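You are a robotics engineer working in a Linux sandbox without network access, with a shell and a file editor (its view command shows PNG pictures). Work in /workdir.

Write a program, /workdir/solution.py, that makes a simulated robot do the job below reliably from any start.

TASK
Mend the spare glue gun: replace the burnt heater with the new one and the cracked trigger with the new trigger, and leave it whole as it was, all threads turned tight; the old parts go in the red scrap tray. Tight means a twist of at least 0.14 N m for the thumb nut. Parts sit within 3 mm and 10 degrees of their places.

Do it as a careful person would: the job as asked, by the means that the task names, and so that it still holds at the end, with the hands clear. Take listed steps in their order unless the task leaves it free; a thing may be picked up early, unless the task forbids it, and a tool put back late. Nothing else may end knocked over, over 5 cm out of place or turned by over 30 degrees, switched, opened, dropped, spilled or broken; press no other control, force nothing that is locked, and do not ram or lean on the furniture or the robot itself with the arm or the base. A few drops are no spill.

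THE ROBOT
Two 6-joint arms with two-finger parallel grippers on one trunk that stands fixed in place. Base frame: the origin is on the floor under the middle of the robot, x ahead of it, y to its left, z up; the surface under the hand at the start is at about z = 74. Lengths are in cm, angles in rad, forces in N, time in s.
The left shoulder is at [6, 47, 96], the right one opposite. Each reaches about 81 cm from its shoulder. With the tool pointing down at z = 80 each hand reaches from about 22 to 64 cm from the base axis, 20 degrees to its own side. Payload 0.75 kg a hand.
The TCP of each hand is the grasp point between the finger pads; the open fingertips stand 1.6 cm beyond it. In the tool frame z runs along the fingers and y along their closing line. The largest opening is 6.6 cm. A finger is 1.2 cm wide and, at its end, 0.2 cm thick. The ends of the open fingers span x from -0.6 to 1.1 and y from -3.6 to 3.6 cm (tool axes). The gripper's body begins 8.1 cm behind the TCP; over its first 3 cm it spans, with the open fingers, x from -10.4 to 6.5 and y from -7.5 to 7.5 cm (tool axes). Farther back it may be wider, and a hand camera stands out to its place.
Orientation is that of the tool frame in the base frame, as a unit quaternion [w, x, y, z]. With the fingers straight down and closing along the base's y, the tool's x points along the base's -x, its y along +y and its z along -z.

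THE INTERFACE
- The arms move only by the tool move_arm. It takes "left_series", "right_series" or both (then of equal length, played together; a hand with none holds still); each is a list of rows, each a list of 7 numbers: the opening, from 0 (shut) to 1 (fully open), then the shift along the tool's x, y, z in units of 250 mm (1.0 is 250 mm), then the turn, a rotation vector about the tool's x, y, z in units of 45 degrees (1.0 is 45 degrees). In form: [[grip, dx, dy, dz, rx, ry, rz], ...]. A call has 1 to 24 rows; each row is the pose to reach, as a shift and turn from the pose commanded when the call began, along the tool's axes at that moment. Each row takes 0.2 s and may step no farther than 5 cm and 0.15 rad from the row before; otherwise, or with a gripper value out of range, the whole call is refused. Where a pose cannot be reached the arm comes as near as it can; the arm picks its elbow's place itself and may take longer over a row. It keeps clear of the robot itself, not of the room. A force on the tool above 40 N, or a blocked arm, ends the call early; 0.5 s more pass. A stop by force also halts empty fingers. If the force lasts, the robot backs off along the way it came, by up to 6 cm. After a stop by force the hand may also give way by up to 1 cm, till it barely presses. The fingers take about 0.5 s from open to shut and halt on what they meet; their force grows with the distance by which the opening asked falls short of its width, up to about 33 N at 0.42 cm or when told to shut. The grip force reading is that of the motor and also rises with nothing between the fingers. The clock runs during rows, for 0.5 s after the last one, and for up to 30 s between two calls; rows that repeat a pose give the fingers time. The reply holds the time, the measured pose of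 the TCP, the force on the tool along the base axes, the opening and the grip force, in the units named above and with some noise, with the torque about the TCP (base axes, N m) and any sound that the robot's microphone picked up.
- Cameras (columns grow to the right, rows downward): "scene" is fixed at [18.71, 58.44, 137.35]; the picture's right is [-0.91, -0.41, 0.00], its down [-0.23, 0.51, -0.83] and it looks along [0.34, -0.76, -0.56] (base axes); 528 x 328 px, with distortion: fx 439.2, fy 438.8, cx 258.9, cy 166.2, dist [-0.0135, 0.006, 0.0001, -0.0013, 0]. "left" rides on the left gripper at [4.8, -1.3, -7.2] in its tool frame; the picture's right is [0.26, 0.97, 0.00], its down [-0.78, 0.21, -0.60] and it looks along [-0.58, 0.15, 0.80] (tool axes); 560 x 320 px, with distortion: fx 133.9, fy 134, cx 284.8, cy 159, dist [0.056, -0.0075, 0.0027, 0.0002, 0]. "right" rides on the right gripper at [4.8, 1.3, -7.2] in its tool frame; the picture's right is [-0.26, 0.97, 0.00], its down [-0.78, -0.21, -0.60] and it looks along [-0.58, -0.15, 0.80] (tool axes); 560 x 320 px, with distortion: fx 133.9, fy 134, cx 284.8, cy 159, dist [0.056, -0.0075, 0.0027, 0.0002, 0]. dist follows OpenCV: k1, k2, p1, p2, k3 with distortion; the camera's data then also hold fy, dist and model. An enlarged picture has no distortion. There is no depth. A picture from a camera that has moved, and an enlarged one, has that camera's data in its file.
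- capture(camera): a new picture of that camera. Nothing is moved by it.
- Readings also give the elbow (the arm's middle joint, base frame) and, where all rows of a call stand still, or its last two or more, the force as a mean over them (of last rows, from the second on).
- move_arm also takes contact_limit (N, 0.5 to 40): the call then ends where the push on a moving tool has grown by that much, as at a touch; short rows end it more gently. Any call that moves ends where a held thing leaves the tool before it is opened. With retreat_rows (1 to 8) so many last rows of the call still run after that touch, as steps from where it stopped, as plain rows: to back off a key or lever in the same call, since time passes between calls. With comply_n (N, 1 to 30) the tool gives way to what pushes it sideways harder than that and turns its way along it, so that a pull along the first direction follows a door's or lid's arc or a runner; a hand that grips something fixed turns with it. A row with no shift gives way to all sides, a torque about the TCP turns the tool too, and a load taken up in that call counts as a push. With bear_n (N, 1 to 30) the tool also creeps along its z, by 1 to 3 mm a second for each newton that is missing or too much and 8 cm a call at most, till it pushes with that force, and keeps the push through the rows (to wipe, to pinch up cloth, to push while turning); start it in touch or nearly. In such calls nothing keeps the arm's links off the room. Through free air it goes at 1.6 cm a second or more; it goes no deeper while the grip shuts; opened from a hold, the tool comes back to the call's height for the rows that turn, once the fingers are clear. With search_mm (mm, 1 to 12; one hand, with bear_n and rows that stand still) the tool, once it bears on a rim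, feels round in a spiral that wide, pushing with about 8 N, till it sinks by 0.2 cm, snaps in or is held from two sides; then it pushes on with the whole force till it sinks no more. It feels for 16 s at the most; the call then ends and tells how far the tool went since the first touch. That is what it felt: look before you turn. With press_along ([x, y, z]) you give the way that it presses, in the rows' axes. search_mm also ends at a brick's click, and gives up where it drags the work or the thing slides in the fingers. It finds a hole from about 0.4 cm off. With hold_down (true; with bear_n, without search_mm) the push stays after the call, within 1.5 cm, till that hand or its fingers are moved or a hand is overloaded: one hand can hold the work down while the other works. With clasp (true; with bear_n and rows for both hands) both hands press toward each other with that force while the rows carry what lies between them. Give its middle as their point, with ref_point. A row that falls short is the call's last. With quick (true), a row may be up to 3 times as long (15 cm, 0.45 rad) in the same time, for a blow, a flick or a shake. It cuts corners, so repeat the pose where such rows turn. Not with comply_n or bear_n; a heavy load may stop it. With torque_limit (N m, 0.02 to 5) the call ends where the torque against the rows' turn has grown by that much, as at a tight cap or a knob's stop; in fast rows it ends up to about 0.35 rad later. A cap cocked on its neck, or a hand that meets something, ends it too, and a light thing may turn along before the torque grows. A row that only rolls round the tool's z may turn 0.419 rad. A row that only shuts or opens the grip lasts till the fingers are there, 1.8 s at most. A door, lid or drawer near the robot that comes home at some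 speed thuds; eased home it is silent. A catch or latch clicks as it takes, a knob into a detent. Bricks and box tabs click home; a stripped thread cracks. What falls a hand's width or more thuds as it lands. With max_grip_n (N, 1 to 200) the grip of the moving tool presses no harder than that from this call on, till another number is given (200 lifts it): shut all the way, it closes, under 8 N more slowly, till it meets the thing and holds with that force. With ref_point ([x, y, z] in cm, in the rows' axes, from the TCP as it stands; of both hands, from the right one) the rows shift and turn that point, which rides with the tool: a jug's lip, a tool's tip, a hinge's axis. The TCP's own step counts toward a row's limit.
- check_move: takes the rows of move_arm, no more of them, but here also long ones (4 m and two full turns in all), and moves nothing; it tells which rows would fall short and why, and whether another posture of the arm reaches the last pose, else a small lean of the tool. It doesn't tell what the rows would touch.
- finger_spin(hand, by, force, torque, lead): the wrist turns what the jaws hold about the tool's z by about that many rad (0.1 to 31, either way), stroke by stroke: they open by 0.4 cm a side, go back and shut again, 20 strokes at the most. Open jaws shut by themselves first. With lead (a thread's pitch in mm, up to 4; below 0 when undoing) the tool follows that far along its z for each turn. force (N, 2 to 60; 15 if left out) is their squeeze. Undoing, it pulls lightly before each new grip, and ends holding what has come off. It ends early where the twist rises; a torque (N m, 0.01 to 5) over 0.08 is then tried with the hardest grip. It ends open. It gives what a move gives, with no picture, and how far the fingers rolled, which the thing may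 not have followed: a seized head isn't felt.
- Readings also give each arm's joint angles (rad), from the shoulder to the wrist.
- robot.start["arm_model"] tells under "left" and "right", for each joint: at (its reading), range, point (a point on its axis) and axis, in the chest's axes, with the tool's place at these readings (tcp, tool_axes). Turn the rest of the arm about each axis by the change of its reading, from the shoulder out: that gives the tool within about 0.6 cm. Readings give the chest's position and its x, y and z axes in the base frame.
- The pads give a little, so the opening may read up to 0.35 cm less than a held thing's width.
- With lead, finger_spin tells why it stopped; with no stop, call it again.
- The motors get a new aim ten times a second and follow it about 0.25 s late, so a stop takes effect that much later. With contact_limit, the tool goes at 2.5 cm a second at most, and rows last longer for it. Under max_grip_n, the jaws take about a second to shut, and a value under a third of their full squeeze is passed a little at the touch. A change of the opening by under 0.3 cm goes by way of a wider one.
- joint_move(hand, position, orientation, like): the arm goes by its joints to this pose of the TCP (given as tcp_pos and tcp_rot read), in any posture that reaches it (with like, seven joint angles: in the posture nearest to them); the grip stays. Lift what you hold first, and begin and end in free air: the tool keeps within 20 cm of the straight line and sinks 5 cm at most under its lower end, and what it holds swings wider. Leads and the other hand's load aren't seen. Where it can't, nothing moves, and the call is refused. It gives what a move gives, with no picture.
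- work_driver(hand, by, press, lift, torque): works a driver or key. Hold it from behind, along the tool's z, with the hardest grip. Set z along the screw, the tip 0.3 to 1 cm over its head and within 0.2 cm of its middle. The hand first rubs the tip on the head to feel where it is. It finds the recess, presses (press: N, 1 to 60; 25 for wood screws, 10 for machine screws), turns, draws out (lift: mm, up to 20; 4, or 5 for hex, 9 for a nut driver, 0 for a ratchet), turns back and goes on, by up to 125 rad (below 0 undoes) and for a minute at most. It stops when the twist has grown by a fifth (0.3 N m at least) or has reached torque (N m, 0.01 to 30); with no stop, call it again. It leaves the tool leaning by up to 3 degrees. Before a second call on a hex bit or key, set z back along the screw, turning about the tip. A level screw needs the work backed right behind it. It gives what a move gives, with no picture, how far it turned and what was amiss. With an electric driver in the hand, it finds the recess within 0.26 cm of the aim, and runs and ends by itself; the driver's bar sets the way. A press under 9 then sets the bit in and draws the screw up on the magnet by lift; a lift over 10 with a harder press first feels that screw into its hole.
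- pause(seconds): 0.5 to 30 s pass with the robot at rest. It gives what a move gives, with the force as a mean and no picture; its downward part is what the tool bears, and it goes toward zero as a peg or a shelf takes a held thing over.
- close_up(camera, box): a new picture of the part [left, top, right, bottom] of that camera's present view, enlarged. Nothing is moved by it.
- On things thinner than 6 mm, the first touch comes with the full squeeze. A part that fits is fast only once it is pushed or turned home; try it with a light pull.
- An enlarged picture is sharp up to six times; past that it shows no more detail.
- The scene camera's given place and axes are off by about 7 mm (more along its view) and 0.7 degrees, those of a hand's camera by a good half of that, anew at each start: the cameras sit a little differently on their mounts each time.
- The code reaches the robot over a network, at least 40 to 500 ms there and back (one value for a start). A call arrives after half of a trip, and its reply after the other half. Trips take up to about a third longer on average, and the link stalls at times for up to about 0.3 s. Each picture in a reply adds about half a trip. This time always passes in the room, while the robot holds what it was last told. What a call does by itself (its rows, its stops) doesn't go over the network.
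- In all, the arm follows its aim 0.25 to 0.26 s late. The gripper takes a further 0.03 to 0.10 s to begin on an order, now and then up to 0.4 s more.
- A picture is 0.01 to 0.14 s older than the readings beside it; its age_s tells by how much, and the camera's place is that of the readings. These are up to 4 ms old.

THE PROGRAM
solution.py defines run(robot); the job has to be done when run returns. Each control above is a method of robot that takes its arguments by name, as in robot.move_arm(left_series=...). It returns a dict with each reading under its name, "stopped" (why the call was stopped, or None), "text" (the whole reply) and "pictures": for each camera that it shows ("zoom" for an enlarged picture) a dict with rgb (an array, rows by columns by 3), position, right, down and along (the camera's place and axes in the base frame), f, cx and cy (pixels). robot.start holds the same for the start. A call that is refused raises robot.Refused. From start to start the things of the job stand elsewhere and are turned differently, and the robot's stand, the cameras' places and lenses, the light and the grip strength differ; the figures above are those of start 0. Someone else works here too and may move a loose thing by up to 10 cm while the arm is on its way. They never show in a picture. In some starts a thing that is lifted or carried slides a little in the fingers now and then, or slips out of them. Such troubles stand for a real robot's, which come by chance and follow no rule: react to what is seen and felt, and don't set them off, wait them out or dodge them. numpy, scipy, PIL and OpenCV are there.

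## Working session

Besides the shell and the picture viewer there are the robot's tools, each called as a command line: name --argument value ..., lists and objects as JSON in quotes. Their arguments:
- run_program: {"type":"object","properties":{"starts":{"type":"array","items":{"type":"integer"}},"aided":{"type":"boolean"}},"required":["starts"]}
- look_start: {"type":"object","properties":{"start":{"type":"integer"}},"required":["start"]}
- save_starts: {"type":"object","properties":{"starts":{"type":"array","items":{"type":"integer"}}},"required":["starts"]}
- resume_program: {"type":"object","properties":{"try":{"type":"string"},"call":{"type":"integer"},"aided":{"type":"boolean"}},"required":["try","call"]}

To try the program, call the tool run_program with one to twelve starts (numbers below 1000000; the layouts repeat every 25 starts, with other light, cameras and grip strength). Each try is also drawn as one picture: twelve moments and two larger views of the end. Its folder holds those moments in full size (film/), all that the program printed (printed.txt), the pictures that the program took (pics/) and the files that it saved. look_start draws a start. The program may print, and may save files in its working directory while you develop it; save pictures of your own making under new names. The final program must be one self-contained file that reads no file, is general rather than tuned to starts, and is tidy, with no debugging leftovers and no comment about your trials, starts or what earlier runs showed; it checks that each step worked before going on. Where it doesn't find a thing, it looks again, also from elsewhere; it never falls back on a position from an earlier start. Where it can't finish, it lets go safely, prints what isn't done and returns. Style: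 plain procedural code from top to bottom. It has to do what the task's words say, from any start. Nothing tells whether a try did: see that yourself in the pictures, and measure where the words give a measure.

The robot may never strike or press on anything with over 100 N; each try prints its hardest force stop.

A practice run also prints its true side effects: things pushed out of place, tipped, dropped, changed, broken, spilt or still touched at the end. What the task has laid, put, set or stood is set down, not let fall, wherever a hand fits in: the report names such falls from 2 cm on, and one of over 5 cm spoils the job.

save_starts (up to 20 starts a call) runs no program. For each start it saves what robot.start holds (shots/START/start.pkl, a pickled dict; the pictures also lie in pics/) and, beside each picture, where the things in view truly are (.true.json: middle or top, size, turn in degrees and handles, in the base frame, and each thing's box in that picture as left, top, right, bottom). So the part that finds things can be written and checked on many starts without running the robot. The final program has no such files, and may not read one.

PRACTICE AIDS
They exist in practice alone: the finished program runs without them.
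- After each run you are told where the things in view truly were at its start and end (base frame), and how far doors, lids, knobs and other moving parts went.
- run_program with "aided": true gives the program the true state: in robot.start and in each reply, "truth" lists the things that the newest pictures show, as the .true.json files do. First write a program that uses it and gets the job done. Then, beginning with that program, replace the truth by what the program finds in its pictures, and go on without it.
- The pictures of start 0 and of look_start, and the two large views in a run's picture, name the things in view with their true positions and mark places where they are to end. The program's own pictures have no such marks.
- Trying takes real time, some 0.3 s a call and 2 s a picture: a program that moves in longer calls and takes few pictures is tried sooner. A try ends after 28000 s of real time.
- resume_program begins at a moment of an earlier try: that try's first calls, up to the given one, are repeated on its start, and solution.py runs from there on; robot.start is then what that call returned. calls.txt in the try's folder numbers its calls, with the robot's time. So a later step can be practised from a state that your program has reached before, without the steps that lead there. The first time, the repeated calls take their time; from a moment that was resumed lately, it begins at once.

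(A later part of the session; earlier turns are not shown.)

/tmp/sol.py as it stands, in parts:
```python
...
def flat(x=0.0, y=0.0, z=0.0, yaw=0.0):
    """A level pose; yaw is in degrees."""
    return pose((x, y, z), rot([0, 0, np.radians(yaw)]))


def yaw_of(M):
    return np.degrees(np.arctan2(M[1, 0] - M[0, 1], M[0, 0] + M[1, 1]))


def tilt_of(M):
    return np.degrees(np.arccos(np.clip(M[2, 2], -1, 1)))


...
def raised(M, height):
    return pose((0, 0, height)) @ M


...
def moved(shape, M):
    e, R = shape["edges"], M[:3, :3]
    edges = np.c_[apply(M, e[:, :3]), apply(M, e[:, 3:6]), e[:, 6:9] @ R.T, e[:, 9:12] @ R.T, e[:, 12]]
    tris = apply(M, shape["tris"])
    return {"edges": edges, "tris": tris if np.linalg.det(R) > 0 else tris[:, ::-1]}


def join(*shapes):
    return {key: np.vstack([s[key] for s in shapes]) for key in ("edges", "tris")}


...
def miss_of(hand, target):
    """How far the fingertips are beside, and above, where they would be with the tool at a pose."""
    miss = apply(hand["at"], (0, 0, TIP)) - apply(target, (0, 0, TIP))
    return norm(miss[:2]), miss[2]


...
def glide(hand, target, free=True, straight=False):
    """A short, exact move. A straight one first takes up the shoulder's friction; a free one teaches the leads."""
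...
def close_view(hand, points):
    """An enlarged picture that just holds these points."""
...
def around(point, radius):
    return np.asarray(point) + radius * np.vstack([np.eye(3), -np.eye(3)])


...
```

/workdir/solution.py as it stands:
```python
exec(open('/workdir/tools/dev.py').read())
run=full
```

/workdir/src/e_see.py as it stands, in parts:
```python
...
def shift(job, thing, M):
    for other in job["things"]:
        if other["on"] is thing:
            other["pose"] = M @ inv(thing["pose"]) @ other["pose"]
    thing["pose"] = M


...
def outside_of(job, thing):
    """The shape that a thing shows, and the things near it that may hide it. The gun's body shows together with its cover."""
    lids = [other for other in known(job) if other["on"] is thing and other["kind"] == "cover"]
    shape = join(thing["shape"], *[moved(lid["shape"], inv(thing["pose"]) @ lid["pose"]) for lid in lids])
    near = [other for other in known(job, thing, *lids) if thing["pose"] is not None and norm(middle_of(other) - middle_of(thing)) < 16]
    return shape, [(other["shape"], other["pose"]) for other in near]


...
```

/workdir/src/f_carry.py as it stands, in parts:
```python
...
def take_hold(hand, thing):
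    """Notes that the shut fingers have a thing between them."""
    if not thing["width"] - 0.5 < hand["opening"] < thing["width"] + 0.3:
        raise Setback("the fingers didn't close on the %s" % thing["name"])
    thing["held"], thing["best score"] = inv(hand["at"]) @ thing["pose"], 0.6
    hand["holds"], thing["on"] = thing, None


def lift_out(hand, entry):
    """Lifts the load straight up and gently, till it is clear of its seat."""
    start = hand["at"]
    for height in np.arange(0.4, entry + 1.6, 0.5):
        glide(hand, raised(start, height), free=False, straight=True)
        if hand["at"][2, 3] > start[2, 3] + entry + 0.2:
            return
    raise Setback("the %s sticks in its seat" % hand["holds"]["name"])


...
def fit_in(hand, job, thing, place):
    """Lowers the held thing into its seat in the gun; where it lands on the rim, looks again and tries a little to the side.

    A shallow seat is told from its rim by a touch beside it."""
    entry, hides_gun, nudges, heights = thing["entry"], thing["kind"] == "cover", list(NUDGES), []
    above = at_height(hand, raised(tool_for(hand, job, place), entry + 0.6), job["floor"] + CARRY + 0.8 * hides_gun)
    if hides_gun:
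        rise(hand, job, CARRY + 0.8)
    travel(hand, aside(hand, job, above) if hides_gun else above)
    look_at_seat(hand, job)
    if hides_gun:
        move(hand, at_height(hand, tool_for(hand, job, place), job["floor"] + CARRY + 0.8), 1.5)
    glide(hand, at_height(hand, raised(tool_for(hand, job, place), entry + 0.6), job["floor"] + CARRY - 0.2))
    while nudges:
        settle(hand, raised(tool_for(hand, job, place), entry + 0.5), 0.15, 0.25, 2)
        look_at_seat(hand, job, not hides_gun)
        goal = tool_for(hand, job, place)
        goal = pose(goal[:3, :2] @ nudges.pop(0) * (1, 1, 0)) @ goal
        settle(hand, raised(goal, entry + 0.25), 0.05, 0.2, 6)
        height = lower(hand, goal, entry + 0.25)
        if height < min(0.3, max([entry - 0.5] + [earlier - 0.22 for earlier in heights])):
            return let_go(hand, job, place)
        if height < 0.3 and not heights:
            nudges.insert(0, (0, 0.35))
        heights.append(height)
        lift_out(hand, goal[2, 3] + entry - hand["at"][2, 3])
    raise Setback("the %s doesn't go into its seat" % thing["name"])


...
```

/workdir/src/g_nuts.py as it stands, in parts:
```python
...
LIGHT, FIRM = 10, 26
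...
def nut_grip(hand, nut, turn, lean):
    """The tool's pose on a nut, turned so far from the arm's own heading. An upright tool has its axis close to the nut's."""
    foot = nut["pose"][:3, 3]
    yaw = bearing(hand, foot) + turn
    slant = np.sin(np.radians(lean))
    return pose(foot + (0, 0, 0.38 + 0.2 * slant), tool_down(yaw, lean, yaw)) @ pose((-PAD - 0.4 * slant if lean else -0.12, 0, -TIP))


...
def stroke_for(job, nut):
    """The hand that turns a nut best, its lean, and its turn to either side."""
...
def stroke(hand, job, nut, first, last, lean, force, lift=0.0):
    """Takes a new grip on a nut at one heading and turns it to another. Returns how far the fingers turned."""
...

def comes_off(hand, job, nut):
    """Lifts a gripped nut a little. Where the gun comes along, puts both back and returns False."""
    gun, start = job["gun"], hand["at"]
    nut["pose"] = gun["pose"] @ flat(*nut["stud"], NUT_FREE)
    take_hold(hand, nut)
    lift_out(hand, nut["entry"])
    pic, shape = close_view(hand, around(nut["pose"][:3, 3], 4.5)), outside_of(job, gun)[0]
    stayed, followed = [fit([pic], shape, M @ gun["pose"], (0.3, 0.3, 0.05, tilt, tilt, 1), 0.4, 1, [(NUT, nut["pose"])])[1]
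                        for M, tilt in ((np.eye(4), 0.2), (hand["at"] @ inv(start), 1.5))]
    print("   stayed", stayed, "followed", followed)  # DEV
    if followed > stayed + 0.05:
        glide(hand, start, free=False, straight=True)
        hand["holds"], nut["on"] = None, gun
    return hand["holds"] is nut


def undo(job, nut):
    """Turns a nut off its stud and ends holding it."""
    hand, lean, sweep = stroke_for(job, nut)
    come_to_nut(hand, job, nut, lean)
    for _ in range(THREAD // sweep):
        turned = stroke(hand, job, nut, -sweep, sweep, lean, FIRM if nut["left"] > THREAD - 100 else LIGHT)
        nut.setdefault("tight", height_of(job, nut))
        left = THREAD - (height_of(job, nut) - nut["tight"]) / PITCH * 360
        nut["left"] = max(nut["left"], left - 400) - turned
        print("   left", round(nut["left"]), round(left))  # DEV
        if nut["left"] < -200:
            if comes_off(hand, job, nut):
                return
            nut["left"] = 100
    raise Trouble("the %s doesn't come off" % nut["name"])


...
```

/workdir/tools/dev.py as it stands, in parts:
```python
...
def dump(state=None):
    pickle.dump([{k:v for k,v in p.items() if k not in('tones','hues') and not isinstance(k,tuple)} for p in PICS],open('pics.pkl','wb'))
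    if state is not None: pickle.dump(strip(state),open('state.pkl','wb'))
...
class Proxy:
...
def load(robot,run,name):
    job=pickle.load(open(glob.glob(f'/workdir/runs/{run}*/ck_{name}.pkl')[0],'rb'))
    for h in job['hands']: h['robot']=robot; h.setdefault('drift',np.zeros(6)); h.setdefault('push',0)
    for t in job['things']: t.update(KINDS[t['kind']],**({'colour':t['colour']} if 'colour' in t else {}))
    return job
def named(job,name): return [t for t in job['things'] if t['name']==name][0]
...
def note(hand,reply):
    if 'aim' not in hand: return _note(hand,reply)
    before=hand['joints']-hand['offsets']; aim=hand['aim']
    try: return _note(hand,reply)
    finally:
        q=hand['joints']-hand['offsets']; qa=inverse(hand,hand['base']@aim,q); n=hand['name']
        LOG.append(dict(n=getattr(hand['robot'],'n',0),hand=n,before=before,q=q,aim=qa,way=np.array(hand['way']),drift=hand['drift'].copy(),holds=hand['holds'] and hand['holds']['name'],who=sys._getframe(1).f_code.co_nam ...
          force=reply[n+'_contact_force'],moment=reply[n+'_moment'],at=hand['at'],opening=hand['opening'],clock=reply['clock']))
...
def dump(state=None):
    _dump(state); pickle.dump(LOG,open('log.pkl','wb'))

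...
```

```bash
cd /workdir && cat tools/vl.py tools/vp.py; python3 tools/vp.py 032_start103 | tail -22; python3 - <<'E'
import pickle,numpy as np
L=pickle.load(open('runs/032_start103/log.pkl','rb'))
for l in L:
    if 338<l['clock']<460: print(l['n'],l['who'],round(l['clock'],1),l['at'][:3,3].round(2),l['force'],l['moment'],l['opening'],l['holds'])
E
```

```text
"""view the call log: vl.py run first last"""
import sys
exec(open('/workdir/tools/dev.py').read())
L=pickle.load(open(glob.glob(f'/workdir/runs/{sys.argv[1]}/log.pkl')[0],'rb'))
for e in L:
    if int(sys.argv[2])<=e['n']<=int(sys.argv[3]):
        print(e['n'],e['hand'][0],e['who'][:7],e['clock'],e['at'][:3,3].round(2),'tilt',round(180-tilt_of(e['at'])),'F',e['force'],'op',e['opening'],'q',e['q'].round(2),'lead',None if e['aim'] is None else (1000*(e['aim']-e['q'])).round(), e['way'][:3].astype(int))
"""view logged pictures: vp.py run i j k ..."""
import sys
exec(open('/workdir/tools/dev.py').read())
def pics_of(run): return pickle.load(open(glob.glob(f'/workdir/runs/{run}/pics.pkl')[0],'rb'))
def sheet(ims,cols=2,name='view/a.png'):
    h=max(i.shape[0] for i in ims); w=max(i.shape[1] for i in ims)
    out=np.zeros((h*((len(ims)+cols-1)//cols),w*cols,3),'u1')
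    for k,i in enumerate(ims): out[k//cols*h:k//cols*h+i.shape[0],k%cols*w:k%cols*w+i.shape[1]]=i
    cv2.imwrite('/workdir/'+name,out)
def plain(p,label=''):
    im=(255*(p['rgb'][:,:,::-1]/255.)**.7).astype('u1').copy(); cv2.putText(im,label,(4,16),0,.5,(255,255,255),1); return im
if __name__=='__main__':
    P=pics_of(sys.argv[1])
    if len(sys.argv)==2:
        for k,p in enumerate(P): print(k,p['hand'],p['tool'][:3,3].round(1),p['opening'],round(p['f']))
    else: sheet([plain(P[int(k)],k) for k in sys.argv[2:]],2 if len(sys.argv)<7 else 3)
32 right [47.6 -0.6 80.1] 3.33 355
33 right [47.5 -0.4 80.5] 3.31 373
34 right [47.4 -0.5 80.4] 3.29 370
35 right [47.8 -0.6 80.7] 3.35 354
36 right [47.7 -0.4 80.6] 3.33 361
37 right [47.7 -0.5 80.9] 3.31 362
38 right [47.5 -0.4 80.7] 3.32 373
39 right [47.6 -0.5 81. ] 3.32 374
40 right [47.7 -0.4 80.8] 3.33 364
41 right [47.9 -0.4 81.7] 1.91 322
42 right [47.9 -0.5 81.1] 3.33 357
43 right [47.3 -0.4 80.8] 3.36 386
44 right [47.5 -0.4 80.7] 3.26 380
45 right [47.9 -0.8 81.6] 1.89 339
46 right [47.7 -0.3 81.1] 3.26 373
47 right [47.1 -0.3 81.1] 3.31 404
48 right [47.5 -0.3 80.8] 3.24 380
49 right [48.1 -0.9 81.9] 1.84 347
50 right [47.6 -0.5 81.6] 3.31 390
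51 right [48.  -0.9 83.2] 3.31 417
52 right [48.  -0.6 83.3] 3.31 410
53 right [48.  -0.7 83.2] 3.31 413
118 play 342.9 [47.79 -0.44 81.03] [-4.4, -3.3, 0.8] [0.08, -0.16, -0.03] 1.91 None
119 aim_joints 344.0 [47.83 -0.43 81.07] [5.0, 4.5, 0.8] [-0.06, 0.06, 0.02] 1.91 upper nut
120 aim_joints 345.1 [47.87 -0.36 81.71] [0.6, 0.5, -1.4] [0.07, -0.06, -0.03] 1.91 upper nut
122 aim_joints 347.1 [47.94 -0.37 81.75] [2.0, 1.8, 0.3] [-0.05, 0.1, 0.01] 1.91 upper nut
123 aim_joints 348.3 [47.84 -0.43 81.  ] [2.1, 0.5, 2.8] [-0.12, 0.12, 0.02] 1.91 upper nut
124 play 353.4 [47.95 -0.48 81.14] [-5.2, -6.5, 1.1] [0.09, 0.0, 0.06] 3.33 None
126 aim_joints 355.5 [47.69 -0.43 80.77] [5.5, 7.7, -2.1] [-0.07, 0.05, 0.0] 3.33 None
127 play 362.0 [48.03 -0.85 80.63] [-5.0, -5.2, 0.1] [0.05, -0.16, -0.13] 1.8 None
128 play 367.2 [47.28 -0.38 80.77] [-3.5, -5.3, -0.6] [0.12, -0.03, 0.05] 3.36 None
130 aim_joints 369.2 [47.5  -0.26 80.73] [-3.4, -3.9, 2.0] [-0.06, 0.1, -0.05] 3.36 None
131 aim_joints 370.4 [47.62 -0.25 80.6 ] [-3.8, -5.9, 1.8] [0.05, 0.03, -0.02] 3.36 None
132 play 376.4 [48.02 -0.63 80.47] [-5.3, -4.4, -0.8] [0.01, -0.15, -0.15] 1.85 None
133 play 381.5 [47.48 -0.36 80.69] [-4.2, -7.5, 0.3] [0.09, -0.01, 0.05] 3.26 None
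135 aim_joints 383.5 [47.68 -0.26 80.74] [-4.9, -6.6, 0.8] [0.18, -0.03, 0.06] 3.26 None
136 play 390.0 [48.02 -0.69 80.56] [-4.3, -4.9, 0.2] [0.04, -0.13, -0.14] 1.89 None
137 aim_joints 391.2 [48.04 -0.72 80.53] [0.2, 1.2, -0.2] [0.03, -0.03, -0.07] 1.9 upper nut
138 aim_joints 392.4 [48.01 -0.6  81.  ] [4.8, 7.0, -0.2] [-0.06, 0.08, -0.03] 1.9 upper nut
139 aim_joints 393.5 [47.89 -0.78 80.86] [5.3, 5.7, -1.6] [0.09, -0.2, -0.14] 1.89 upper nut
140 aim_joints 394.6 [47.95 -0.78 81.58] [7.8, 6.9, -4.7] [-0.01, 0.02, -0.01] 1.89 upper nut
142 aim_joints 396.6 [47.98 -0.81 81.62] [-1.7, -2.1, -1.1] [0.0, 0.0, -0.03] 1.89 upper nut
143 aim_joints 397.9 [48.13 -0.64 81.06] [-0.7, 0.2, 6.9] [-0.06, 0.08, -0.02] 1.91 upper nut
144 play 403.1 [47.68 -0.3  81.08] [-3.6, -5.9, 0.4] [0.1, 0.0, 0.04] 3.26 None
146 aim_joints 405.0 [47.76 -0.39 80.7 ] [5.9, 7.2, -1.8] [-0.09, 0.06, -0.07] 3.26 None
147 aim_joints 406.2 [47.59 -0.28 80.65] [2.9, 4.3, -2.7] [0.01, -0.07, 0.05] 3.26 None
148 play 412.2 [48.1  -1.02 80.65] [-4.4, -4.2, -0.1] [0.04, -0.22, -0.11] 1.83 None
149 play 417.5 [47.09 -0.27 81.12] [-4.0, -6.4, 1.4] [0.12, -0.04, 0.03] 3.31 None
151 aim_joints 419.5 [47.62 -0.21 80.95] [-3.7, -6.9, 0.0] [0.13, 0.02, 0.03] 3.31 None
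152 aim_joints 420.8 [47.68 -0.41 80.68] [5.0, 8.7, -2.2] [-0.09, 0.08, -0.05] 3.31 None
153 play 427.0 [48.03 -0.67 80.56] [-5.7, -4.8, -0.4] [-0.01, -0.17, -0.13] 1.88 None
154 play 432.0 [47.52 -0.34 80.76] [-3.3, -5.4, 0.8] [0.08, -0.03, 0.06] 3.24 None
156 play 439.2 [48.14 -0.85 80.63] [-6.1, -3.9, -0.2] [0.08, -0.1, -0.18] 1.82 None
157 aim_joints 440.4 [48.14 -0.87 80.63] [5.6, 5.2, -0.4] [-0.03, 0.09, 0.03] 1.82 upper nut
158 aim_joints 441.5 [48.08 -0.96 80.79] [2.7, 2.5, -0.6] [0.04, -0.04, -0.08] 1.82 upper nut
159 aim_joints 442.6 [48.07 -0.96 81.  ] [5.4, 5.5, -1.5] [0.09, -0.25, -0.1] 1.84 upper nut
160 aim_joints 443.8 [48.14 -0.93 81.92] [8.1, 7.1, -3.3] [-0.08, -0.02, 0.04] 1.84 upper nut
162 aim_joints 445.8 [48.15 -1.05 81.74] [1.5, 1.8, -1.4] [-0.03, -0.02, 0.0] 1.84 upper nut
163 aim_joints 446.9 [48.4  -1.01 81.32] [-4.2, -3.8, 7.0] [-0.15, 0.11, 0.04] 1.81 upper nut
164 play 452.2 [47.62 -0.48 81.58] [-4.6, -7.2, 0.7] [0.13, -0.02, 0.05] 3.31 None
166 aim_joints 454.4 [47.65 -0.55 81.63] [0.8, 0.3, -2.1] [0.07, -0.06, 0.09] 3.31 None
167 aim_joints 455.5 [47.68 -0.41 82.56] [2.0, 1.7, -1.8] [0.03, -0.1, 0.07] 3.31 None
168 aim_joints 456.7 [47.81 -0.25 83.72] [0.3, -0.5, -1.1] [0.08, -0.06, 0.06] 3.31 None
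169 play 459.8 [47.99 -0.86 83.5 ] [5.1, 5.9, -2.3] [-0.12, 0.05, 0.0] 3.31 None
```

```bash
cd /workdir && python3 tools/vp.py 032_start103 40 41 44 45 48 49
```

```text
(no output)
```

View /workdir/view/a.png

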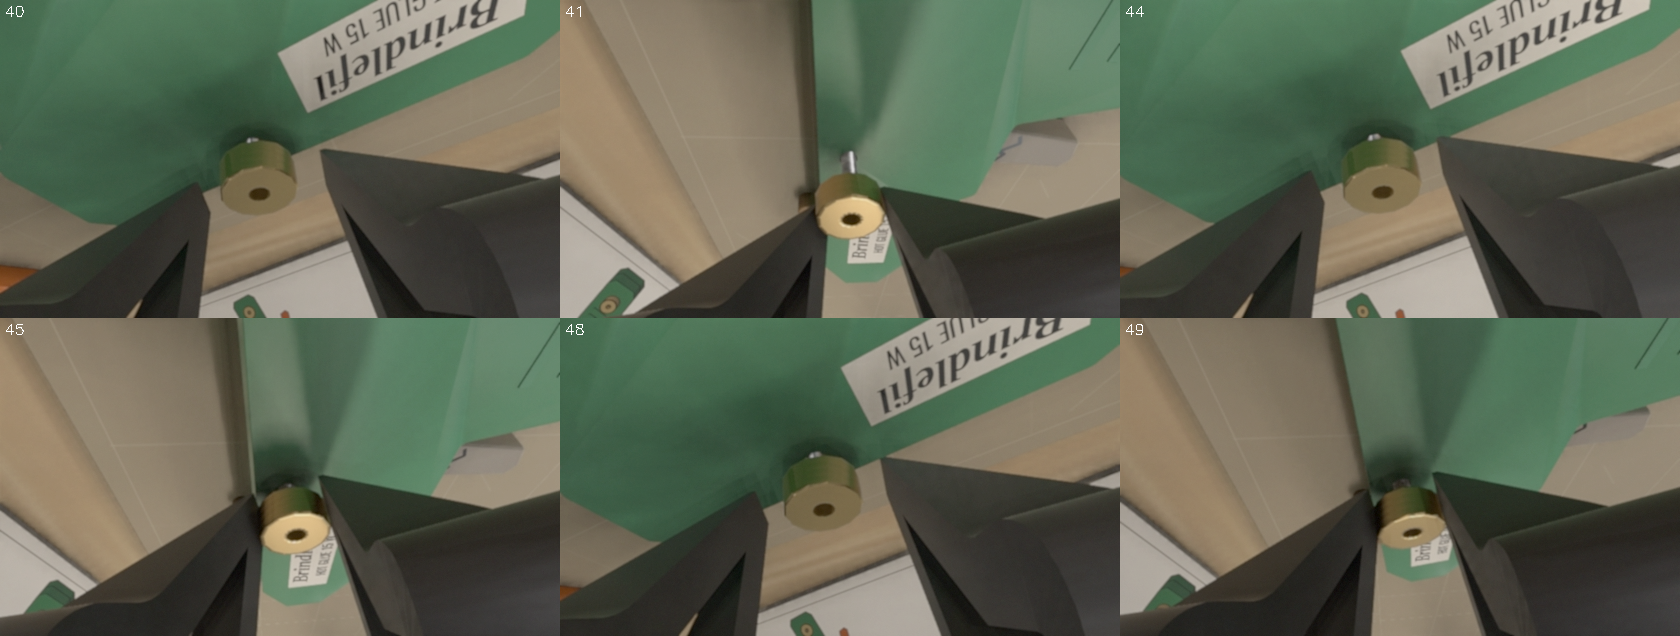

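```bash
cd /workdir && for f in runs/0{2[4-9],3*}*/printed.txt; do grep -B3 "stayed" $f | grep -v "^--" | awk -v f=$(basename $(dirname $f)) '/nut \[/{n=$0} /stroke/{s=$0} /left/{l=$0} /stayed/{printf "%s |%s |%s |%s | %.2f %.2f\n", f,n,s,l,$2,$4}'; done; python3 tools/vl.py 032_start103 136 143
```

```text
028_start1 |   nut [0.779 6.13  3.425] 0.6 |   stroke [0.08 0.04] [0.12 0.24] 1.83 0.8 287.6 |   left -310 -15 | 0.78 0.67
028_start1 |   nut [ 5.457 -4.441  3.424] 0.63 |   stroke [0.11 0.  ] [ 0.15 -0.09] 1.93 4.4 390.1 |   left -236 77 | 0.96 0.62
028_start11 |   nut [0.771 6.137 3.402] 0.69 |   stroke [ 0.12 -0.01] [0.1  0.24] 1.94 -1.2 146.2 |   left -234 70 | 0.65 0.32
028_start11 |   nut [ 5.459 -4.461  3.464] 0.72 |   stroke [0.11 0.19] [0.19 0.5 ] 1.81 -0.6 271.4 |   left -237 29 | 0.93 0.51
028_start5 |   nut [0.758 6.145 3.425] 0.55 |   stroke [0.14 0.12] [0.31 0.18] 1.82 1.5 293.7 |   left -263 -60 | 0.85 0.63
028_start5 |   nut [ 5.444 -4.432  3.493] 0.6 |   stroke [ 0.13 -0.04] [ 0.12 -0.23] 1.81 4.8 397.0 |   left -234 25 | 0.97 0.53
028_start9 |   nut [0.769 6.121 3.308] 0.71 |   stroke [0.2  0.08] [0.13 0.14] 1.93 0.1 166.1 |   left -234 89 | 0.91 0.52
028_start9 |   nut [ 5.463 -4.459  3.361] 0.72 |   stroke [ 0.1  -0.07] [0.3  0.41] 1.8 0.7 273.0 |   left -233 327 | 0.74 0.64
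031_start102 |   nut [0.78  6.135 3.429] 0.58 |   stroke [0.09 0.02] [0.08 0.14] 1.82 1.5 331.2 |   left -236 -61 | 0.80 0.65
031_start102 |   nut [ 5.447 -4.468  3.439] 0.69 |   stroke [0.06 0.08] [0.07 0.13] 1.93 2.6 444.3 |   left -237 -34 | 0.93 0.48
031_start105 |   nut [0.773 6.142 3.427] 0.57 |   stroke [0.15 0.08] [0.06 0.15] 1.81 1.0 302.5 |   left -261 -11 | 0.83 0.47
031_start105 |   nut [ 5.445 -4.46   3.452] 0.67 |   stroke [ 0.17 -0.1 ] [0.04 0.  ] 1.78 -0.6 409.1 |   left -235 36 | 0.96 0.53
031_start109 |   nut [0.765 6.122 3.31 ] 0.69 |   stroke [0.04 0.17] [0.16 0.29] 1.9 0.3 152.7 |   left -236 169 | 0.88 0.54
031_start109 |   nut [ 5.451 -4.448  3.368] 0.78 |   stroke [0.1  0.05] [ 0.08 -0.13] 1.86 2.4 250.0 |   left -236 204 | 0.69 0.60
031_start111 |   nut [0.767 6.146 3.372] 0.63 |   stroke [ 0.02 -0.16] [ 0.24 -0.39] 1.81 0.9 145.5 |   left -235 153 | 0.65 0.49
031_start111 |   nut [0.767 6.146 3.372] 0.63 |   stroke [ 0.02 -0.16] [ 0.24 -0.39] 1.81 0.9 145.5 |   left -236 2 | 0.95 0.48
032_start103 |   nut [0.759 6.147 3.436] 0.58 |   stroke [0.15 0.1 ] [0.27 0.35] 1.91 0.8 342.9 |   left -240 -263 | 0.80 0.86
032_start103 |   nut [0.761 6.145 3.442] 0.56 |   stroke [0.05 0.08] [ 0.16 -0.11] 1.89 0.2 390.0 |   left -259 -289 | 0.52 0.71
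032_start103 |   nut [0.763 6.144 3.445] 0.56 |   stroke [0.13 0.1 ] [ 0.37 -0.03] 1.82 -0.2 439.2 |   left -258 -304 | 0.33 0.58
032_start104 |   nut [0.766 6.143 3.373] 0.61 |   stroke [ 0.09 -0.03] [0.07 0.14] 1.94 0.4 144.9 |   left -236 323 | 0.64 0.55
032_start104 |   nut [ 5.465 -4.41   3.45 ] 0.63 |   stroke [ 0.08 -0.09] [ 0.18 -0.03] 1.86 -0.5 243.1 |   left -237 -156 | 0.98 0.55
032_start113 |   nut [0.759 6.145 3.442] 0.61 |   stroke [ 0.07 -0.2 ] [0.58 0.47] 1.8 1.1 296.8 |   left -242 -142 | 0.57 0.36
032_start113 |   nut [ 5.454 -4.443  3.414] 0.7 |   stroke [ 0.03 -0.06] [0.16 0.1 ] 1.81 -0.1 391.4 |   left -236 104 | 0.96 0.52
032_start134 |   nut [0.761 6.128 3.302] 0.71 |   stroke [0.1  0.04] [0.05 0.11] 1.94 0.2 153.3 |   left -236 177 | 0.90 0.52
032_start134 |   nut [ 5.463 -4.45   3.349] 0.71 |   stroke [ 0.09 -0.01] [0.04 0.11] 1.93 -0.1 248.8 |   left -237 336 | 0.81 0.64
136 r play 390.0 [48.02 -0.69 80.56] tilt 25 F [-4.3, -4.9, 0.2] op 1.89 q [ 0.71  1.11  0.66  0.35  1.21 -1.29] lead [ -3.  -7. -20.   6.   7. -15.] [0 0 0]
137 r aim_joi 391.2 [48.04 -0.72 80.53] tilt 24 F [0.2, 1.2, -0.2] op 1.9 q [ 0.71  1.11  0.66  0.34  1.21 -1.29] lead [ -2. -33. -16.   3.   3.  -5.] [0 0 0]
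138 r aim_joi 392.4 [48.01 -0.6  81.  ] tilt 24 F [4.8, 7.0, -0.2] op 1.9 q [ 0.71  1.11  0.64  0.34  1.23 -1.28] lead [ -4. -43. -11.   4.   1.  -8.] [ 0 -1 -1]
139 r aim_joi 393.5 [47.89 -0.78 80.86] tilt 24 F [5.3, 5.7, -1.6] op 1.89 q [ 0.71  1.11  0.65  0.34  1.23 -1.28] lead [ -5. -49.  -6.   6.   3.  -3.] [-1 -1  1]
140 r aim_joi 394.6 [47.95 -0.78 81.58] tilt 24 F [7.8, 6.9, -4.7] op 1.89 q [ 0.71  1.1   0.63  0.34  1.25 -1.28] lead [ -5. -50.  -2.   7.  -5.  -5.] [-1 -1  0]
142 r aim_joi 396.6 [47.98 -0.81 81.62] tilt 24 F [-1.7, -2.1, -1.1] op 1.89 q [ 0.71  1.1   0.64  0.34  1.25 -1.28] lead [ -1.  -5. -23.  -1.   9.  -1.] [0 0 0]
143 r aim_joi 397.9 [48.13 -0.64 81.06] tilt 25 F [-0.7, 0.2, 6.9] op 1.91 q [ 0.71  1.1   0.65  0.35  1.22 -1.29] lead [-3.  0. -1.  3. -8. -8.] [-1  1  1]
```

```bash
cd /workdir && grep -H "Again\|STOP\|Stopped" runs/032_start1{04,13,34}/printed.txt | cut -c1-250; sed -n 115,123p runs/032_start103/calls.txt | cut -c1-200; cat tools/build.py; cat tools/header.txt
```

```text
runs/032_start104/printed.txt:Again: the link isn't where it was
runs/032_start113/printed.txt:Again: the upper nut is tight but not home
115 330.4 s move_arm
116 335.6 s move_arm
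117 336.1 s close_up
118 342.9 s move_arm
119 344.0 s joint_move
120 345.1 s joint_move
121 345.6 s close_up
122 347.1 s joint_move
123 348.3 s joint_move
"""build.py [out]: the self-contained program"""
import glob,re,sys
parts=[]
for f in sorted(glob.glob('/workdir/src/*.py')):
    parts.append(''.join(l for l in open(f) if not l.rstrip().endswith('# DEV')).strip('\n'))
text=open('/workdir/tools/header.txt').read()+'\n\n\n'.join(parts)+'\n'
open(sys.argv[1] if len(sys.argv)>1 else '/workdir/solution.py','w').write(text)
compile(text,'solution','exec'); print(len(text.split('\n')),'lines')
"""Mends the glue gun: nuts, cover and link off, old heater and trigger into the scrap tray, new ones in, and all back together.

The things are found by fitting their shapes to the hand cameras' pictures; every step is checked by a picture or by the readings."""
```

```bash
cd /workdir && cat > tools/t_off.py <<'E'
exec(open('/workdir/tools/vp.py').read())
import re
out=[]
for d in sorted(glob.glob('runs/028*')+glob.glob('runs/03[12]*')):
    P=pickle.load(open(d+'/pics.pkl','rb')); L=pickle.load(open(d+'/log.pkl','rb'))
    job=pickle.load(open(d+'/ck_12.pkl','rb'))
    gun=job['gun']; shape=join(BODY,moved(COVER,flat(z=1.3)))
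    G=gun['pose']
    for k,p in enumerate(P):
        if k and p['opening']<2.1 and P[k-1]['opening']>3.1 and P[k-2]['opening']>3.1 and norm(p['tool'][:2,3]-P[k-1]['tool'][:2,3])<1.5 and 0.3<p['tool'][2,3]-P[k-1]['tool'][2,3]<2.2 and norm(P[k-2]['tool'][:3,3]-P[k-1]['tool'][:3,3])<1:
            i=[i for i,l in enumerate(L) if np.allclose(l['at'],p['tool'])]
            if not i or not (L[i[0]]['holds'] or '').endswith('nut'): continue
            i=j=i[0]
            while L[j]['holds']: j-=1
            start=L[j]['at']; stud=STUDS[0 if L[i]['holds'].startswith('upper') else 1]
            G=fit([P[k-1]],shape,G,IN_PLACE,0.4,1,[(NUT,G@flat(*stud,3.4))])[0]; G=flat(*G[:3,3],yaw_of(G))
            seat=flat(*stud,NUT_FREE); N=p['tool']@inv(start)@G@seat
            sh=moved(shape,inv(seat))
            res=[fit([p],sh,g,(0.3,0.3,0.5,3,3,1.5),0.4,1,[(NUT,N)],14) for g in (G@seat,N)]
            N2,s2=fit([p],NUT,N,(0.3,0.3,0.3,3,3,0.1),reach=14)
            print(d[5:],k,'lift %.2f'%(N[2,3]-(G@seat)[2,3]),' | '.join('rise %.2f tilt %.1f gap %.2f/%.2f s %.2f'%(M[2,3]-(G@seat)[2,3],tilt_of(M),(inv(M)@N)[2,3],(inv(M)@N2)[2,3],s) for M,s in res),'nut %.2f'%s2)
            out.append((d,k,G,N,stud))
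pickle.dump(out,open('view/off.pkl','wb'))
E
python3 tools/t_off.py
```

```text
Traceback (most recent call last):
  File "/workdir/tools/t_off.py", line 1, in <module>
    exec(open('/workdir/tools/vp.py').read())
    ~~~~^^^^^^^^^^^^^^^^^^^^^^^^^^^^^^^^^^^^^
  File "<string>", line 13, in <module>
IndexError: list index out of range
```

```bash
cd /workdir && sed -i "1s/.*/__name__='t'; exec(open('\/workdir\/tools\/vp.py').read())/" tools/t_off.py && python3 tools/t_off.py
```

```text
028_start11 26 lift 0.93 rise -0.07 tilt 0.6 gap 1.00/1.04 s 0.66 | rise 1.46 tilt 2.0 gap -0.52/-0.48 s 0.39 nut 0.74
028_start11 40 lift 0.98 rise -0.08 tilt 1.3 gap 1.06/1.07 s 0.94 | rise 1.03 tilt 0.5 gap -0.05/-0.03 s 0.52 nut 0.72
028_start5 41 lift 0.81 rise 0.24 tilt 0.0 gap 0.57/0.70 s 0.89 | rise 0.25 tilt 0.1 gap 0.56/0.69 s 0.90 nut 0.83
028_start5 53 lift 1.06 rise -0.01 tilt 0.3 gap 1.07/1.00 s 0.98 | rise 0.72 tilt 3.1 gap 0.36/0.29 s 0.56 nut 0.76
028_start9 32 lift 0.96 rise 0.08 tilt 1.3 gap 0.88/0.74 s 0.92 | rise 0.63 tilt 5.5 gap 0.34/0.20 s 0.78 nut 0.62
028_start9 44 lift 0.83 rise -0.05 tilt 0.5 gap 0.88/0.90 s 0.75 | rise -0.04 tilt 0.5 gap 0.87/0.90 s 0.75 nut 0.64
031_start102 40 lift 0.84 rise 0.18 tilt 0.3 gap 0.66/0.66 s 0.85 | rise 0.19 tilt 0.4 gap 0.65/0.65 s 0.85 nut 0.81
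031_start102 52 lift 0.86 rise -0.21 tilt 0.8 gap 1.07/1.06 s 0.98 | rise 0.70 tilt 1.8 gap 0.15/0.14 s 0.62 nut 0.72
031_start105 41 lift 0.89 rise 0.22 tilt 0.3 gap 0.66/0.61 s 0.89 | rise 0.46 tilt 3.0 gap 0.42/0.38 s 0.49 nut 0.41
031_start105 53 lift 0.94 rise -0.01 tilt 0.4 gap 0.95/0.96 s 0.97 | rise 0.11 tilt 2.1 gap 0.83/0.84 s 0.92 nut 0.77
031_start109 32 lift 0.92 rise 0.05 tilt 0.8 gap 0.88/0.78 s 0.91 | rise 0.86 tilt 2.9 gap 0.08/-0.02 s 0.55 nut 0.69
031_start109 44 lift 0.89 rise -0.04 tilt 0.8 gap 0.93/0.78 s 0.72 | rise -0.03 tilt 0.8 gap 0.92/0.77 s 0.71 nut 0.72
031_start111 41 lift 1.08 rise -0.13 tilt 0.9 gap 1.20/1.20 s 0.97 | rise 0.95 tilt 1.1 gap 0.13/0.12 s 0.52 nut 0.69
032_start103 41 lift 0.68 rise 0.26 tilt 0.6 gap 0.42/0.55 s 0.92 | rise 0.27 tilt 0.6 gap 0.41/0.54 s 0.92 nut 0.72
032_start103 45 lift 1.03 rise 0.04 tilt 0.8 gap 0.99/1.18 s 0.53 | rise 1.48 tilt 1.5 gap -0.45/-0.26 s 0.80 nut 0.21
032_start103 49 lift 1.28 rise 0.94 tilt 6.3 gap 0.28/0.23 s 0.69 | rise 1.46 tilt 2.5 gap -0.18/-0.21 s 0.62 nut 0.22
032_start104 26 lift 0.68 rise 0.08 tilt 1.0 gap 0.60/0.60 s 0.66 | rise 0.08 tilt 1.0 gap 0.60/0.60 s 0.66 nut 0.75
032_start104 38 lift 1.02 rise -0.00 tilt 0.9 gap 1.03/1.03 s 0.99 | rise 0.86 tilt 2.0 gap 0.15/0.16 s 0.60 nut 0.74
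032_start113 38 lift 0.99 rise 0.24 tilt 0.8 gap 0.75/0.82 s 0.74 | rise 1.17 tilt 1.5 gap -0.18/-0.11 s 0.37 nut 0.26
032_start113 50 lift 0.75 rise -0.05 tilt 0.7 gap 0.80/0.84 s 0.96 | rise -0.02 tilt 0.5 gap 0.77/0.82 s 0.88 nut 0.70
032_start134 32 lift 1.04 rise 0.07 tilt 1.6 gap 0.97/0.80 s 0.91 | rise 0.86 tilt 3.6 gap 0.18/0.02 s 0.55 nut 0.75
032_start134 44 lift 1.19 rise -0.02 tilt 0.3 gap 1.21/1.20 s 0.81 | rise 0.71 tilt 1.0 gap 0.48/0.46 s 0.68 nut 0.70
```

```bash
cd /workdir && grep -B32 -A22 "Again" runs/032_start113/printed.txt | cut -c1-200; grep -B4 -A8 "Again" runs/032_start104/printed.txt | cut -c1-220; python3 tools/vp.py 032_start113 37 38 39 40
```

```text
   step 10 0.03 1.88 [ 0.04 -0.09] -3.2
   step -3 -0.02 1.88 [ 0.09 -0.15] -2.6
   step -16 0.01 1.88 [ 0.14 -0.12] -0.3
   step -29 0.04 1.88 [ 0.17 -0.19] -0.2
   step -42 0.06 1.88 [ 0.15 -0.21] 0.7
   step -55 0.06 1.88 [ 0.09 -0.23] 0.3
   twist 0.06 976.1
   gun [43.41  0.24 75.42] rv[  0.1   0.  -88.9] 0.91
   nut [0.741 6.167 2.911] 0.74
   stroke [0.09 0.02] [ 0.15 -0.07] 1.8 4.7 983.1
   step 36 0.04 1.8 [ 0.08 -0.02] -2.5
   step 23 0.07 1.8 [ 0.08 -0.09] -3.0
   step 10 0.01 1.79 [ 0.13 -0.13] -3.4
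   step -3 -0.01 1.79 [ 0.18 -0.17] -4.2
   step -16 0.04 1.78 [ 0.19 -0.08] 0.2
   step -29 0.09 1.78 [ 0.24 -0.23] -0.2
   step -42 0.12 1.78 [ 0.21 -0.22] 0.9
   step -48 0.12 1.78 [ 0.24 -0.25] -0.9
   step -54 0.14 1.78 [ 0.23 -0.25] 0.4
   step -55 0.19 1.78 [ 0.25 -0.26] 1.2
   twist 0.14 993.4
   gun [43.36  0.19 75.43] rv[  0.1   0.  -89.2] 0.92
   nut [0.739 6.171 2.88 ] 0.74
   stroke [ 0.07 -0.03] [ 0.08 -0.12] 1.86 4.7 1002.0
   step 36 0.13 1.8 [0.08 0.05] -3.1
   step 30 0.17 1.8 [0.12 0.03] -2.7
   step 24 0.23 1.8 [0.14 0.01] -3.4
   step 18 0.25 1.8 [ 0.17 -0.03] -2.3
   step 12 0.31 1.8 [ 0.18 -0.03] -4.4
   twist 0.25 1006.7
   gun [43.27  0.36 75.41] rv[  0.    0.  -90.9] 0.61
   nut [0.753 6.156 2.757] 0.18
Again: the upper nut is tight but not home
   gun [43.32  0.23 75.26] rv[ -0.    0.  -90.9] 0.77
   nut [0.77  6.182 2.948] 0.52
   gun [43.37  0.18 75.4 ] rv[  0.1   0.  -89.9] 0.76
   nut [0.742 6.161 2.873] 0.74
   stroke [ 0.04 -0.07] [ 0.04 -0.08] 1.8 5.3 1020.2
   step 41 0.34 1.82 [ 0.07 -0.02] -3.0
   step 35 0.3 1.85 [ 0.07 -0.04] -2.0
   twist 0.3 1022.1
   gun [43.4   0.2  75.31] rv[  0.1   0.1 -90.5] 0.9
   nut [0.749 6.185 2.922] 0.68
## checkpoint 01 at call 619, t=1025.3
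   next: do up lower nut 
  plan lower nut right [ 48.74 -15.45  77.04] rv[134.8 119.2   0.1] [38.9  -5.21 78.72] rv[  0.1   0.1 -90.5] True 1025.3
   see lower nut [15.36  5.64 -0.12] rv[ 0.2 -0.1 -0.9] 0.48 level [-0.03  0.01  0.08] 0.52 loose [-0.03 -0.02  0.11] rv[-3.4 -0.9  1.9] 0.53
   gripped lower nut 1.92 [0.02 0.04 0.01] [0.1  0.12 0.09] [ 0.64  0.86  1.19 -0.01  1.08  2.24]
   load [-0.08 -0.01  0.  ] rv[-0.  -0.2 -0.1] 0.69 loose [ 0.1  -0.   -0.04] rv[ 0.2 -2.3  0.2] 0.75
   gun [43.42  0.09 75.2 ] rv[  0.   -0.  -90.7] 0.74
   load [ 0. -0.  0.] rv[-0.  -0.2 -0.1] 0.71 loose [ 0.01 -0.   -0.04] rv[ 0.1 -2.3  0.2] 0.76
   gun [43.48  0.05 75.19] rv[ -0.    0.  -90.8] 0.75
   lower [-0.02 -0.01 -0.06] ([0.11, 0.06, 0.37], 0.7) ([0.09, 0.05, 0.21], 5.1)
   load [-0.  0.  0.] rv[-0.  -0.2 -0. ] 0.73 loose [-0.01  0.    0.01] rv[ 0.  -1.8  0. ] 0.76
   gun [43.44  0.1  75.15] rv[ -0.    0.  -90.8] 0.74
   gun [43.9  -5.89 75.08] rv[  0.    0.1 -90.8] 0.79
   see feeder [4.22 4.86 0.33] rv[ 0.  -0.  -0.4] 0.86 level [-0.01 -0.    0.05] 0.88 loose [-0.03  0.01  0.07] rv[0.6 0.9 0.2] 0.9
  plan link right [ 39.44 -18.8   77.  ] rv[  -1.3 -179.7   -0.2] [47.53 -9.13 76.9 ] rv[  0.1   0.  -41.7] True 441.5
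   see link [12.32 -3.91  0.2 ] rv[ -0.3  -0.2 -87. ] 0.0 level [-0.  0.  0.] 0.0 loose [-0.  0. -0.] rv[ 0. -0.  0.] 0.0
Again: the link isn't where it was
   inspect link [ 34.86 -15.22  75.18] rv[0.7 6.1 0.1] 6 0.59
  plan link right [ 34.55 -15.23  76.91] rv[180.    0.2   0. ] [47.53 -9.13 76.9 ] rv[  0.1   0.  -41.7] True 456.3
   see link [ 9.7  -8.84  0.2 ] rv[ 0.1  0.1 89.9] 0.65 level [ 0.06 -0.01  0.1 ] 0.72 loose [ 0.09 -0.03  0.16] rv[-1.6 -0.8 -0.1] 0.73
   gripped link 1.04 [ 0.02 -0.04  0.06] [0.08 0.06 0.18] [ 0.83  0.56  1.78  0.    0.79 -2.29]
   load [ 0.1  -0.02 -0.01] rv[ 0.   0.1 -0.2] 0.8 loose [0.08 0.02 0.06] rv[ 0.2 -0.8  0.2] 0.81
   gun [43.94 -5.81 75.23] rv[ -0.  -0. -91.] 0.72
   load [-0.01  0.   -0.  ] rv[-0. -0.  0.] 0.84 loose [-0.01 -0.01  0.01] rv[-0.2 -0.1  0. ] 0.83
   gun [43.95 -5.84 75.31] rv[ -0.  -0. -91.] 0.76
```

View /workdir/view/a.png

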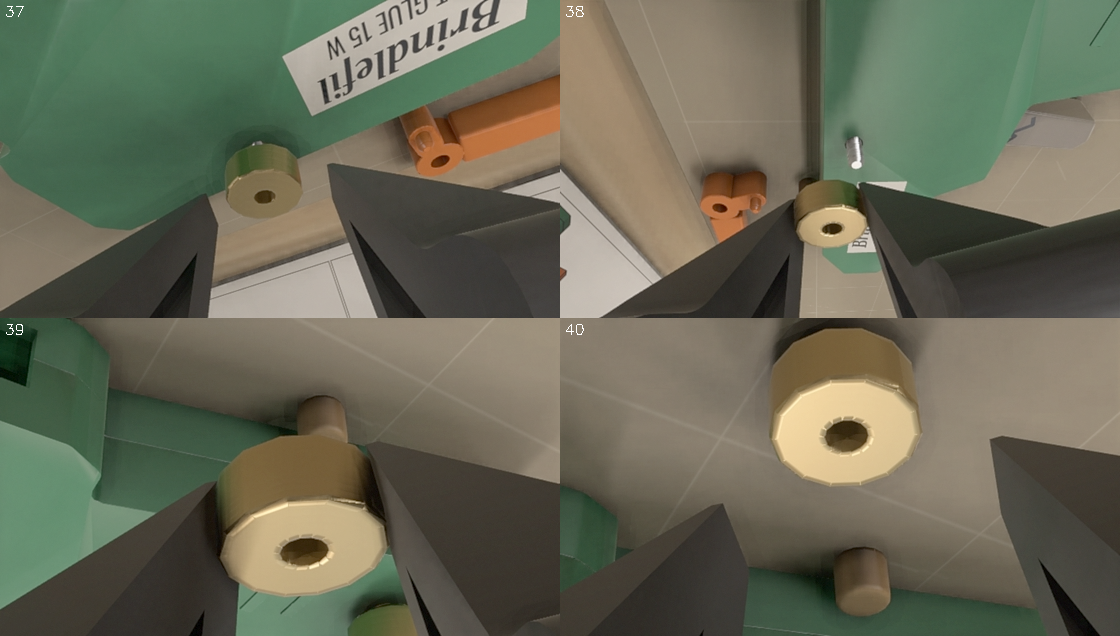

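```bash
cd /workdir && python3 - <<'E'
import re
p='src/g_nuts.py'; s=open(p).read()
a=s.index('def comes_off'); b=s.index('def undo')
s=s[:a]+'''def comes_off(hand, job, nut, grip):
    """Lifts a nut, gripped at this pose of the tool, a little. Where the gun comes along, puts both back and returns False."""
    gun, seat = job["gun"], flat(*nut["stud"], NUT_FREE)
    start, on_gun = raised(grip, max(miss_of(hand, grip)[1], 0)), gun["pose"] @ seat
    nut["pose"] = hand["at"] @ inv(start) @ on_gun
    take_hold(hand, nut)
    lift_out(hand, start, nut["entry"], 0.25)
    pic, shape = close_view(hand, around(nut["pose"][:3, 3], 5)), moved(outside_of(job, gun)[0], inv(seat))
    fits = [fit([pic], shape, guess, (0.3, 0.3, 0.5, 3, 3, 1.5), 0.4, 1, [(NUT, nut["pose"])], 14) for guess in (on_gun, nut["pose"])]
    risen = max(fits, key=lambda t: t[1])[0][2, 3] - on_gun[2, 3]
    print("   risen", round(risen, 2), "of", np.round(miss_of(hand, start), 2), [round(f[1], 2) for f in fits])  # DEV
    if risen > 0.62 * miss_of(hand, start)[1]:
        glide(hand, start, free=False, straight=True)
        hand["holds"], nut["on"], nut["pose"] = None, gun, on_gun
    return hand["holds"] is nut


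'''+s[b:]
s=s.replace('if comes_off(hand, job, nut):','if comes_off(hand, job, nut, nut_grip(hand, nut, sweep, lean)):')
open(p,'w').write(s)
p='src/f_carry.py'; s=open(p).read()
s=s.replace('''def lift_out(hand, entry):
    """Lifts the load straight up and gently, till it is clear of its seat."""
    start = hand["at"]
    for height in np.arange(0.4, entry + 1.6, 0.5):''','''def lift_out(hand, start, entry, step=0.5):
    """Lifts the load gently and straight up from a pose of the tool, till it is clear of its seat."""
    for height in np.arange(0.4, entry + 1.6, step):''')
s=s.replace('        lift_out(hand, entry)\n','        lift_out(hand, hand["at"], entry)\n')
s=s.replace('lift_out(hand, goal[2, 3] + entry - hand["at"][2, 3])','lift_out(hand, hand["at"], goal[2, 3] + entry - hand["at"][2, 3])')
open(p,'w').write(s)
E
grep -n "lift_out" src/*.py; cat solution.py
cat > solution.py <<'E'
exec(open('/workdir/tools/dev.py').read())
def run(robot):
    robot=Proxy(robot,123); job=load(robot,'032_start103','12')
    for h in job['hands']: note(h,robot.start); h['aim']=h['read']
    hand=job['hands'][1]; hand['sent grip']=hand['grip']=0.0
    nut=named(job,'upper nut'); gun=job['gun']
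    shift(job,gun,flat(41.64,0.3,75.11,-90)); nut['pose']=gun['pose']@flat(*nut['stud'],3.43)
    _,lean,sweep=stroke_for(job,nut)
    try:
        for k,lift in enumerate((0,0,0,0.15,0.15,0.15)):
            stroke(hand,job,nut,-sweep,sweep,lean,LIGHT,lift)
            if k%3==2 or k==0:
                if comes_off(hand,job,nut,nut_grip(hand,nut,sweep,lean)): print('OFF',k); break
    except (Trouble,Setback) as e: print('TROUBLE',e)
    finally: dump()
E
```

```text
src/f_carry.py:203:def lift_out(hand, start, entry, step=0.5):
src/f_carry.py:235:        lift_out(hand, hand["at"], entry)
src/f_carry.py:353:        lift_out(hand, hand["at"], goal[2, 3] + entry - hand["at"][2, 3])
src/g_nuts.py:108:    lift_out(hand, start, nut["entry"], 0.25)
exec(open('/workdir/tools/dev.py').read())
run=full
```

resume_program --try "032_start103" --call 123

```text
start 103: the program ran to its end; ended at 409 s after 32 calls; force stops 0; side effects: none; picture: runs/033_start103/film.png
truly, at the start (base frame, cm): new heater middle [31.4, -11.2, 76.2], turned 89.0 degrees; new trigger middle [53.2, -18.2, 76.2], turned 135.0 degrees; glue gun cover middle [43.2, -0.7, 77.3], turned -90.0 degrees; thumb nut middle [49.4, -1.5, 78.7], turned -90.0 degrees; thumb nut middle [38.8, -6.2, 78.7], turned -90.0 degrees; burnt heater middle [48.2, 4.4, 76.5], turned -90.0 degrees; cracked trigger middle [43.2, -1.6, 76.4], turned -90.0 degrees; red scrap tray top [33.5, -28.5, 75.6], turned 90.0 degrees; red scrap tray middle [33.5, -28.5, 76.4], turned -90.0 degrees; beige project board middle [40.5, 0.0, 75.0], turned -90.0 degrees; glue gun body middle [43.2, -0.8, 77.1], turned -90.0 degrees; glue gun leaflet middle [71.9, 3.8, 87.3], turned -82.0 degrees
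truly, at the end (base frame, cm): new heater middle [31.4, -11.2, 76.2], turned 89.0 degrees; new trigger middle [53.2, -18.2, 76.2], turned 135.0 degrees; glue gun cover middle [43.2, -0.7, 77.5], turned -90.0 degrees; thumb nut middle [49.2, -1.3, 79.7], turned 42.0 degrees; thumb nut middle [38.7, -6.1, 78.9], turned -90.0 degrees; burnt heater middle [48.1, 4.4, 76.7], turned -90.0 degrees; cracked trigger middle [43.2, -1.6, 76.7], turned -90.0 degrees; glue gun body middle [43.2, -0.7, 77.3], turned -90.0 degrees; beige project board middle [40.5, 0.0, 75.0], turned -90.0 degrees; glue gun leaflet middle [71.9, 3.8, 87.3], turned -82.0 degrees; red scrap tray middle [33.5, -28.5, 76.4], turned -90.0 degrees
   gun [41.64  0.31 75.11] rv[  0.1   0.1 -89.9] 0.91
   nut [0.774 6.143 3.43 ] 0.57
   stroke [0.05 0.11] [ 0.34 -0.11] 1.79 -0.5 355.8
   risen 0.9 of [0.19 0.65] [0.55, 0.73]
   gun [41.66  0.35 75.09] rv[  0.1   0.1 -90.2] 0.93
   nut [0.761 6.146 3.435] 0.55
   stroke [ 0.1 -0. ] [ 0.43 -0.24] 1.81 -0.2 378.9
   gun [41.71  0.32 75.08] rv[  0.    0.  -89.6] 0.94
   nut [0.764 6.147 3.439] 0.55
   stroke [ 0.05 -0.02] [ 0.36 -0.29] 1.79 -0.4 392.7
   risen 0.91 of [0.22 0.92] [0.54, 0.56]
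   gun [41.71  0.32 75.08] rv[  0.    0.  -89.6] 0.24
TROUBLE the gun doesn't show under the upper nut
```

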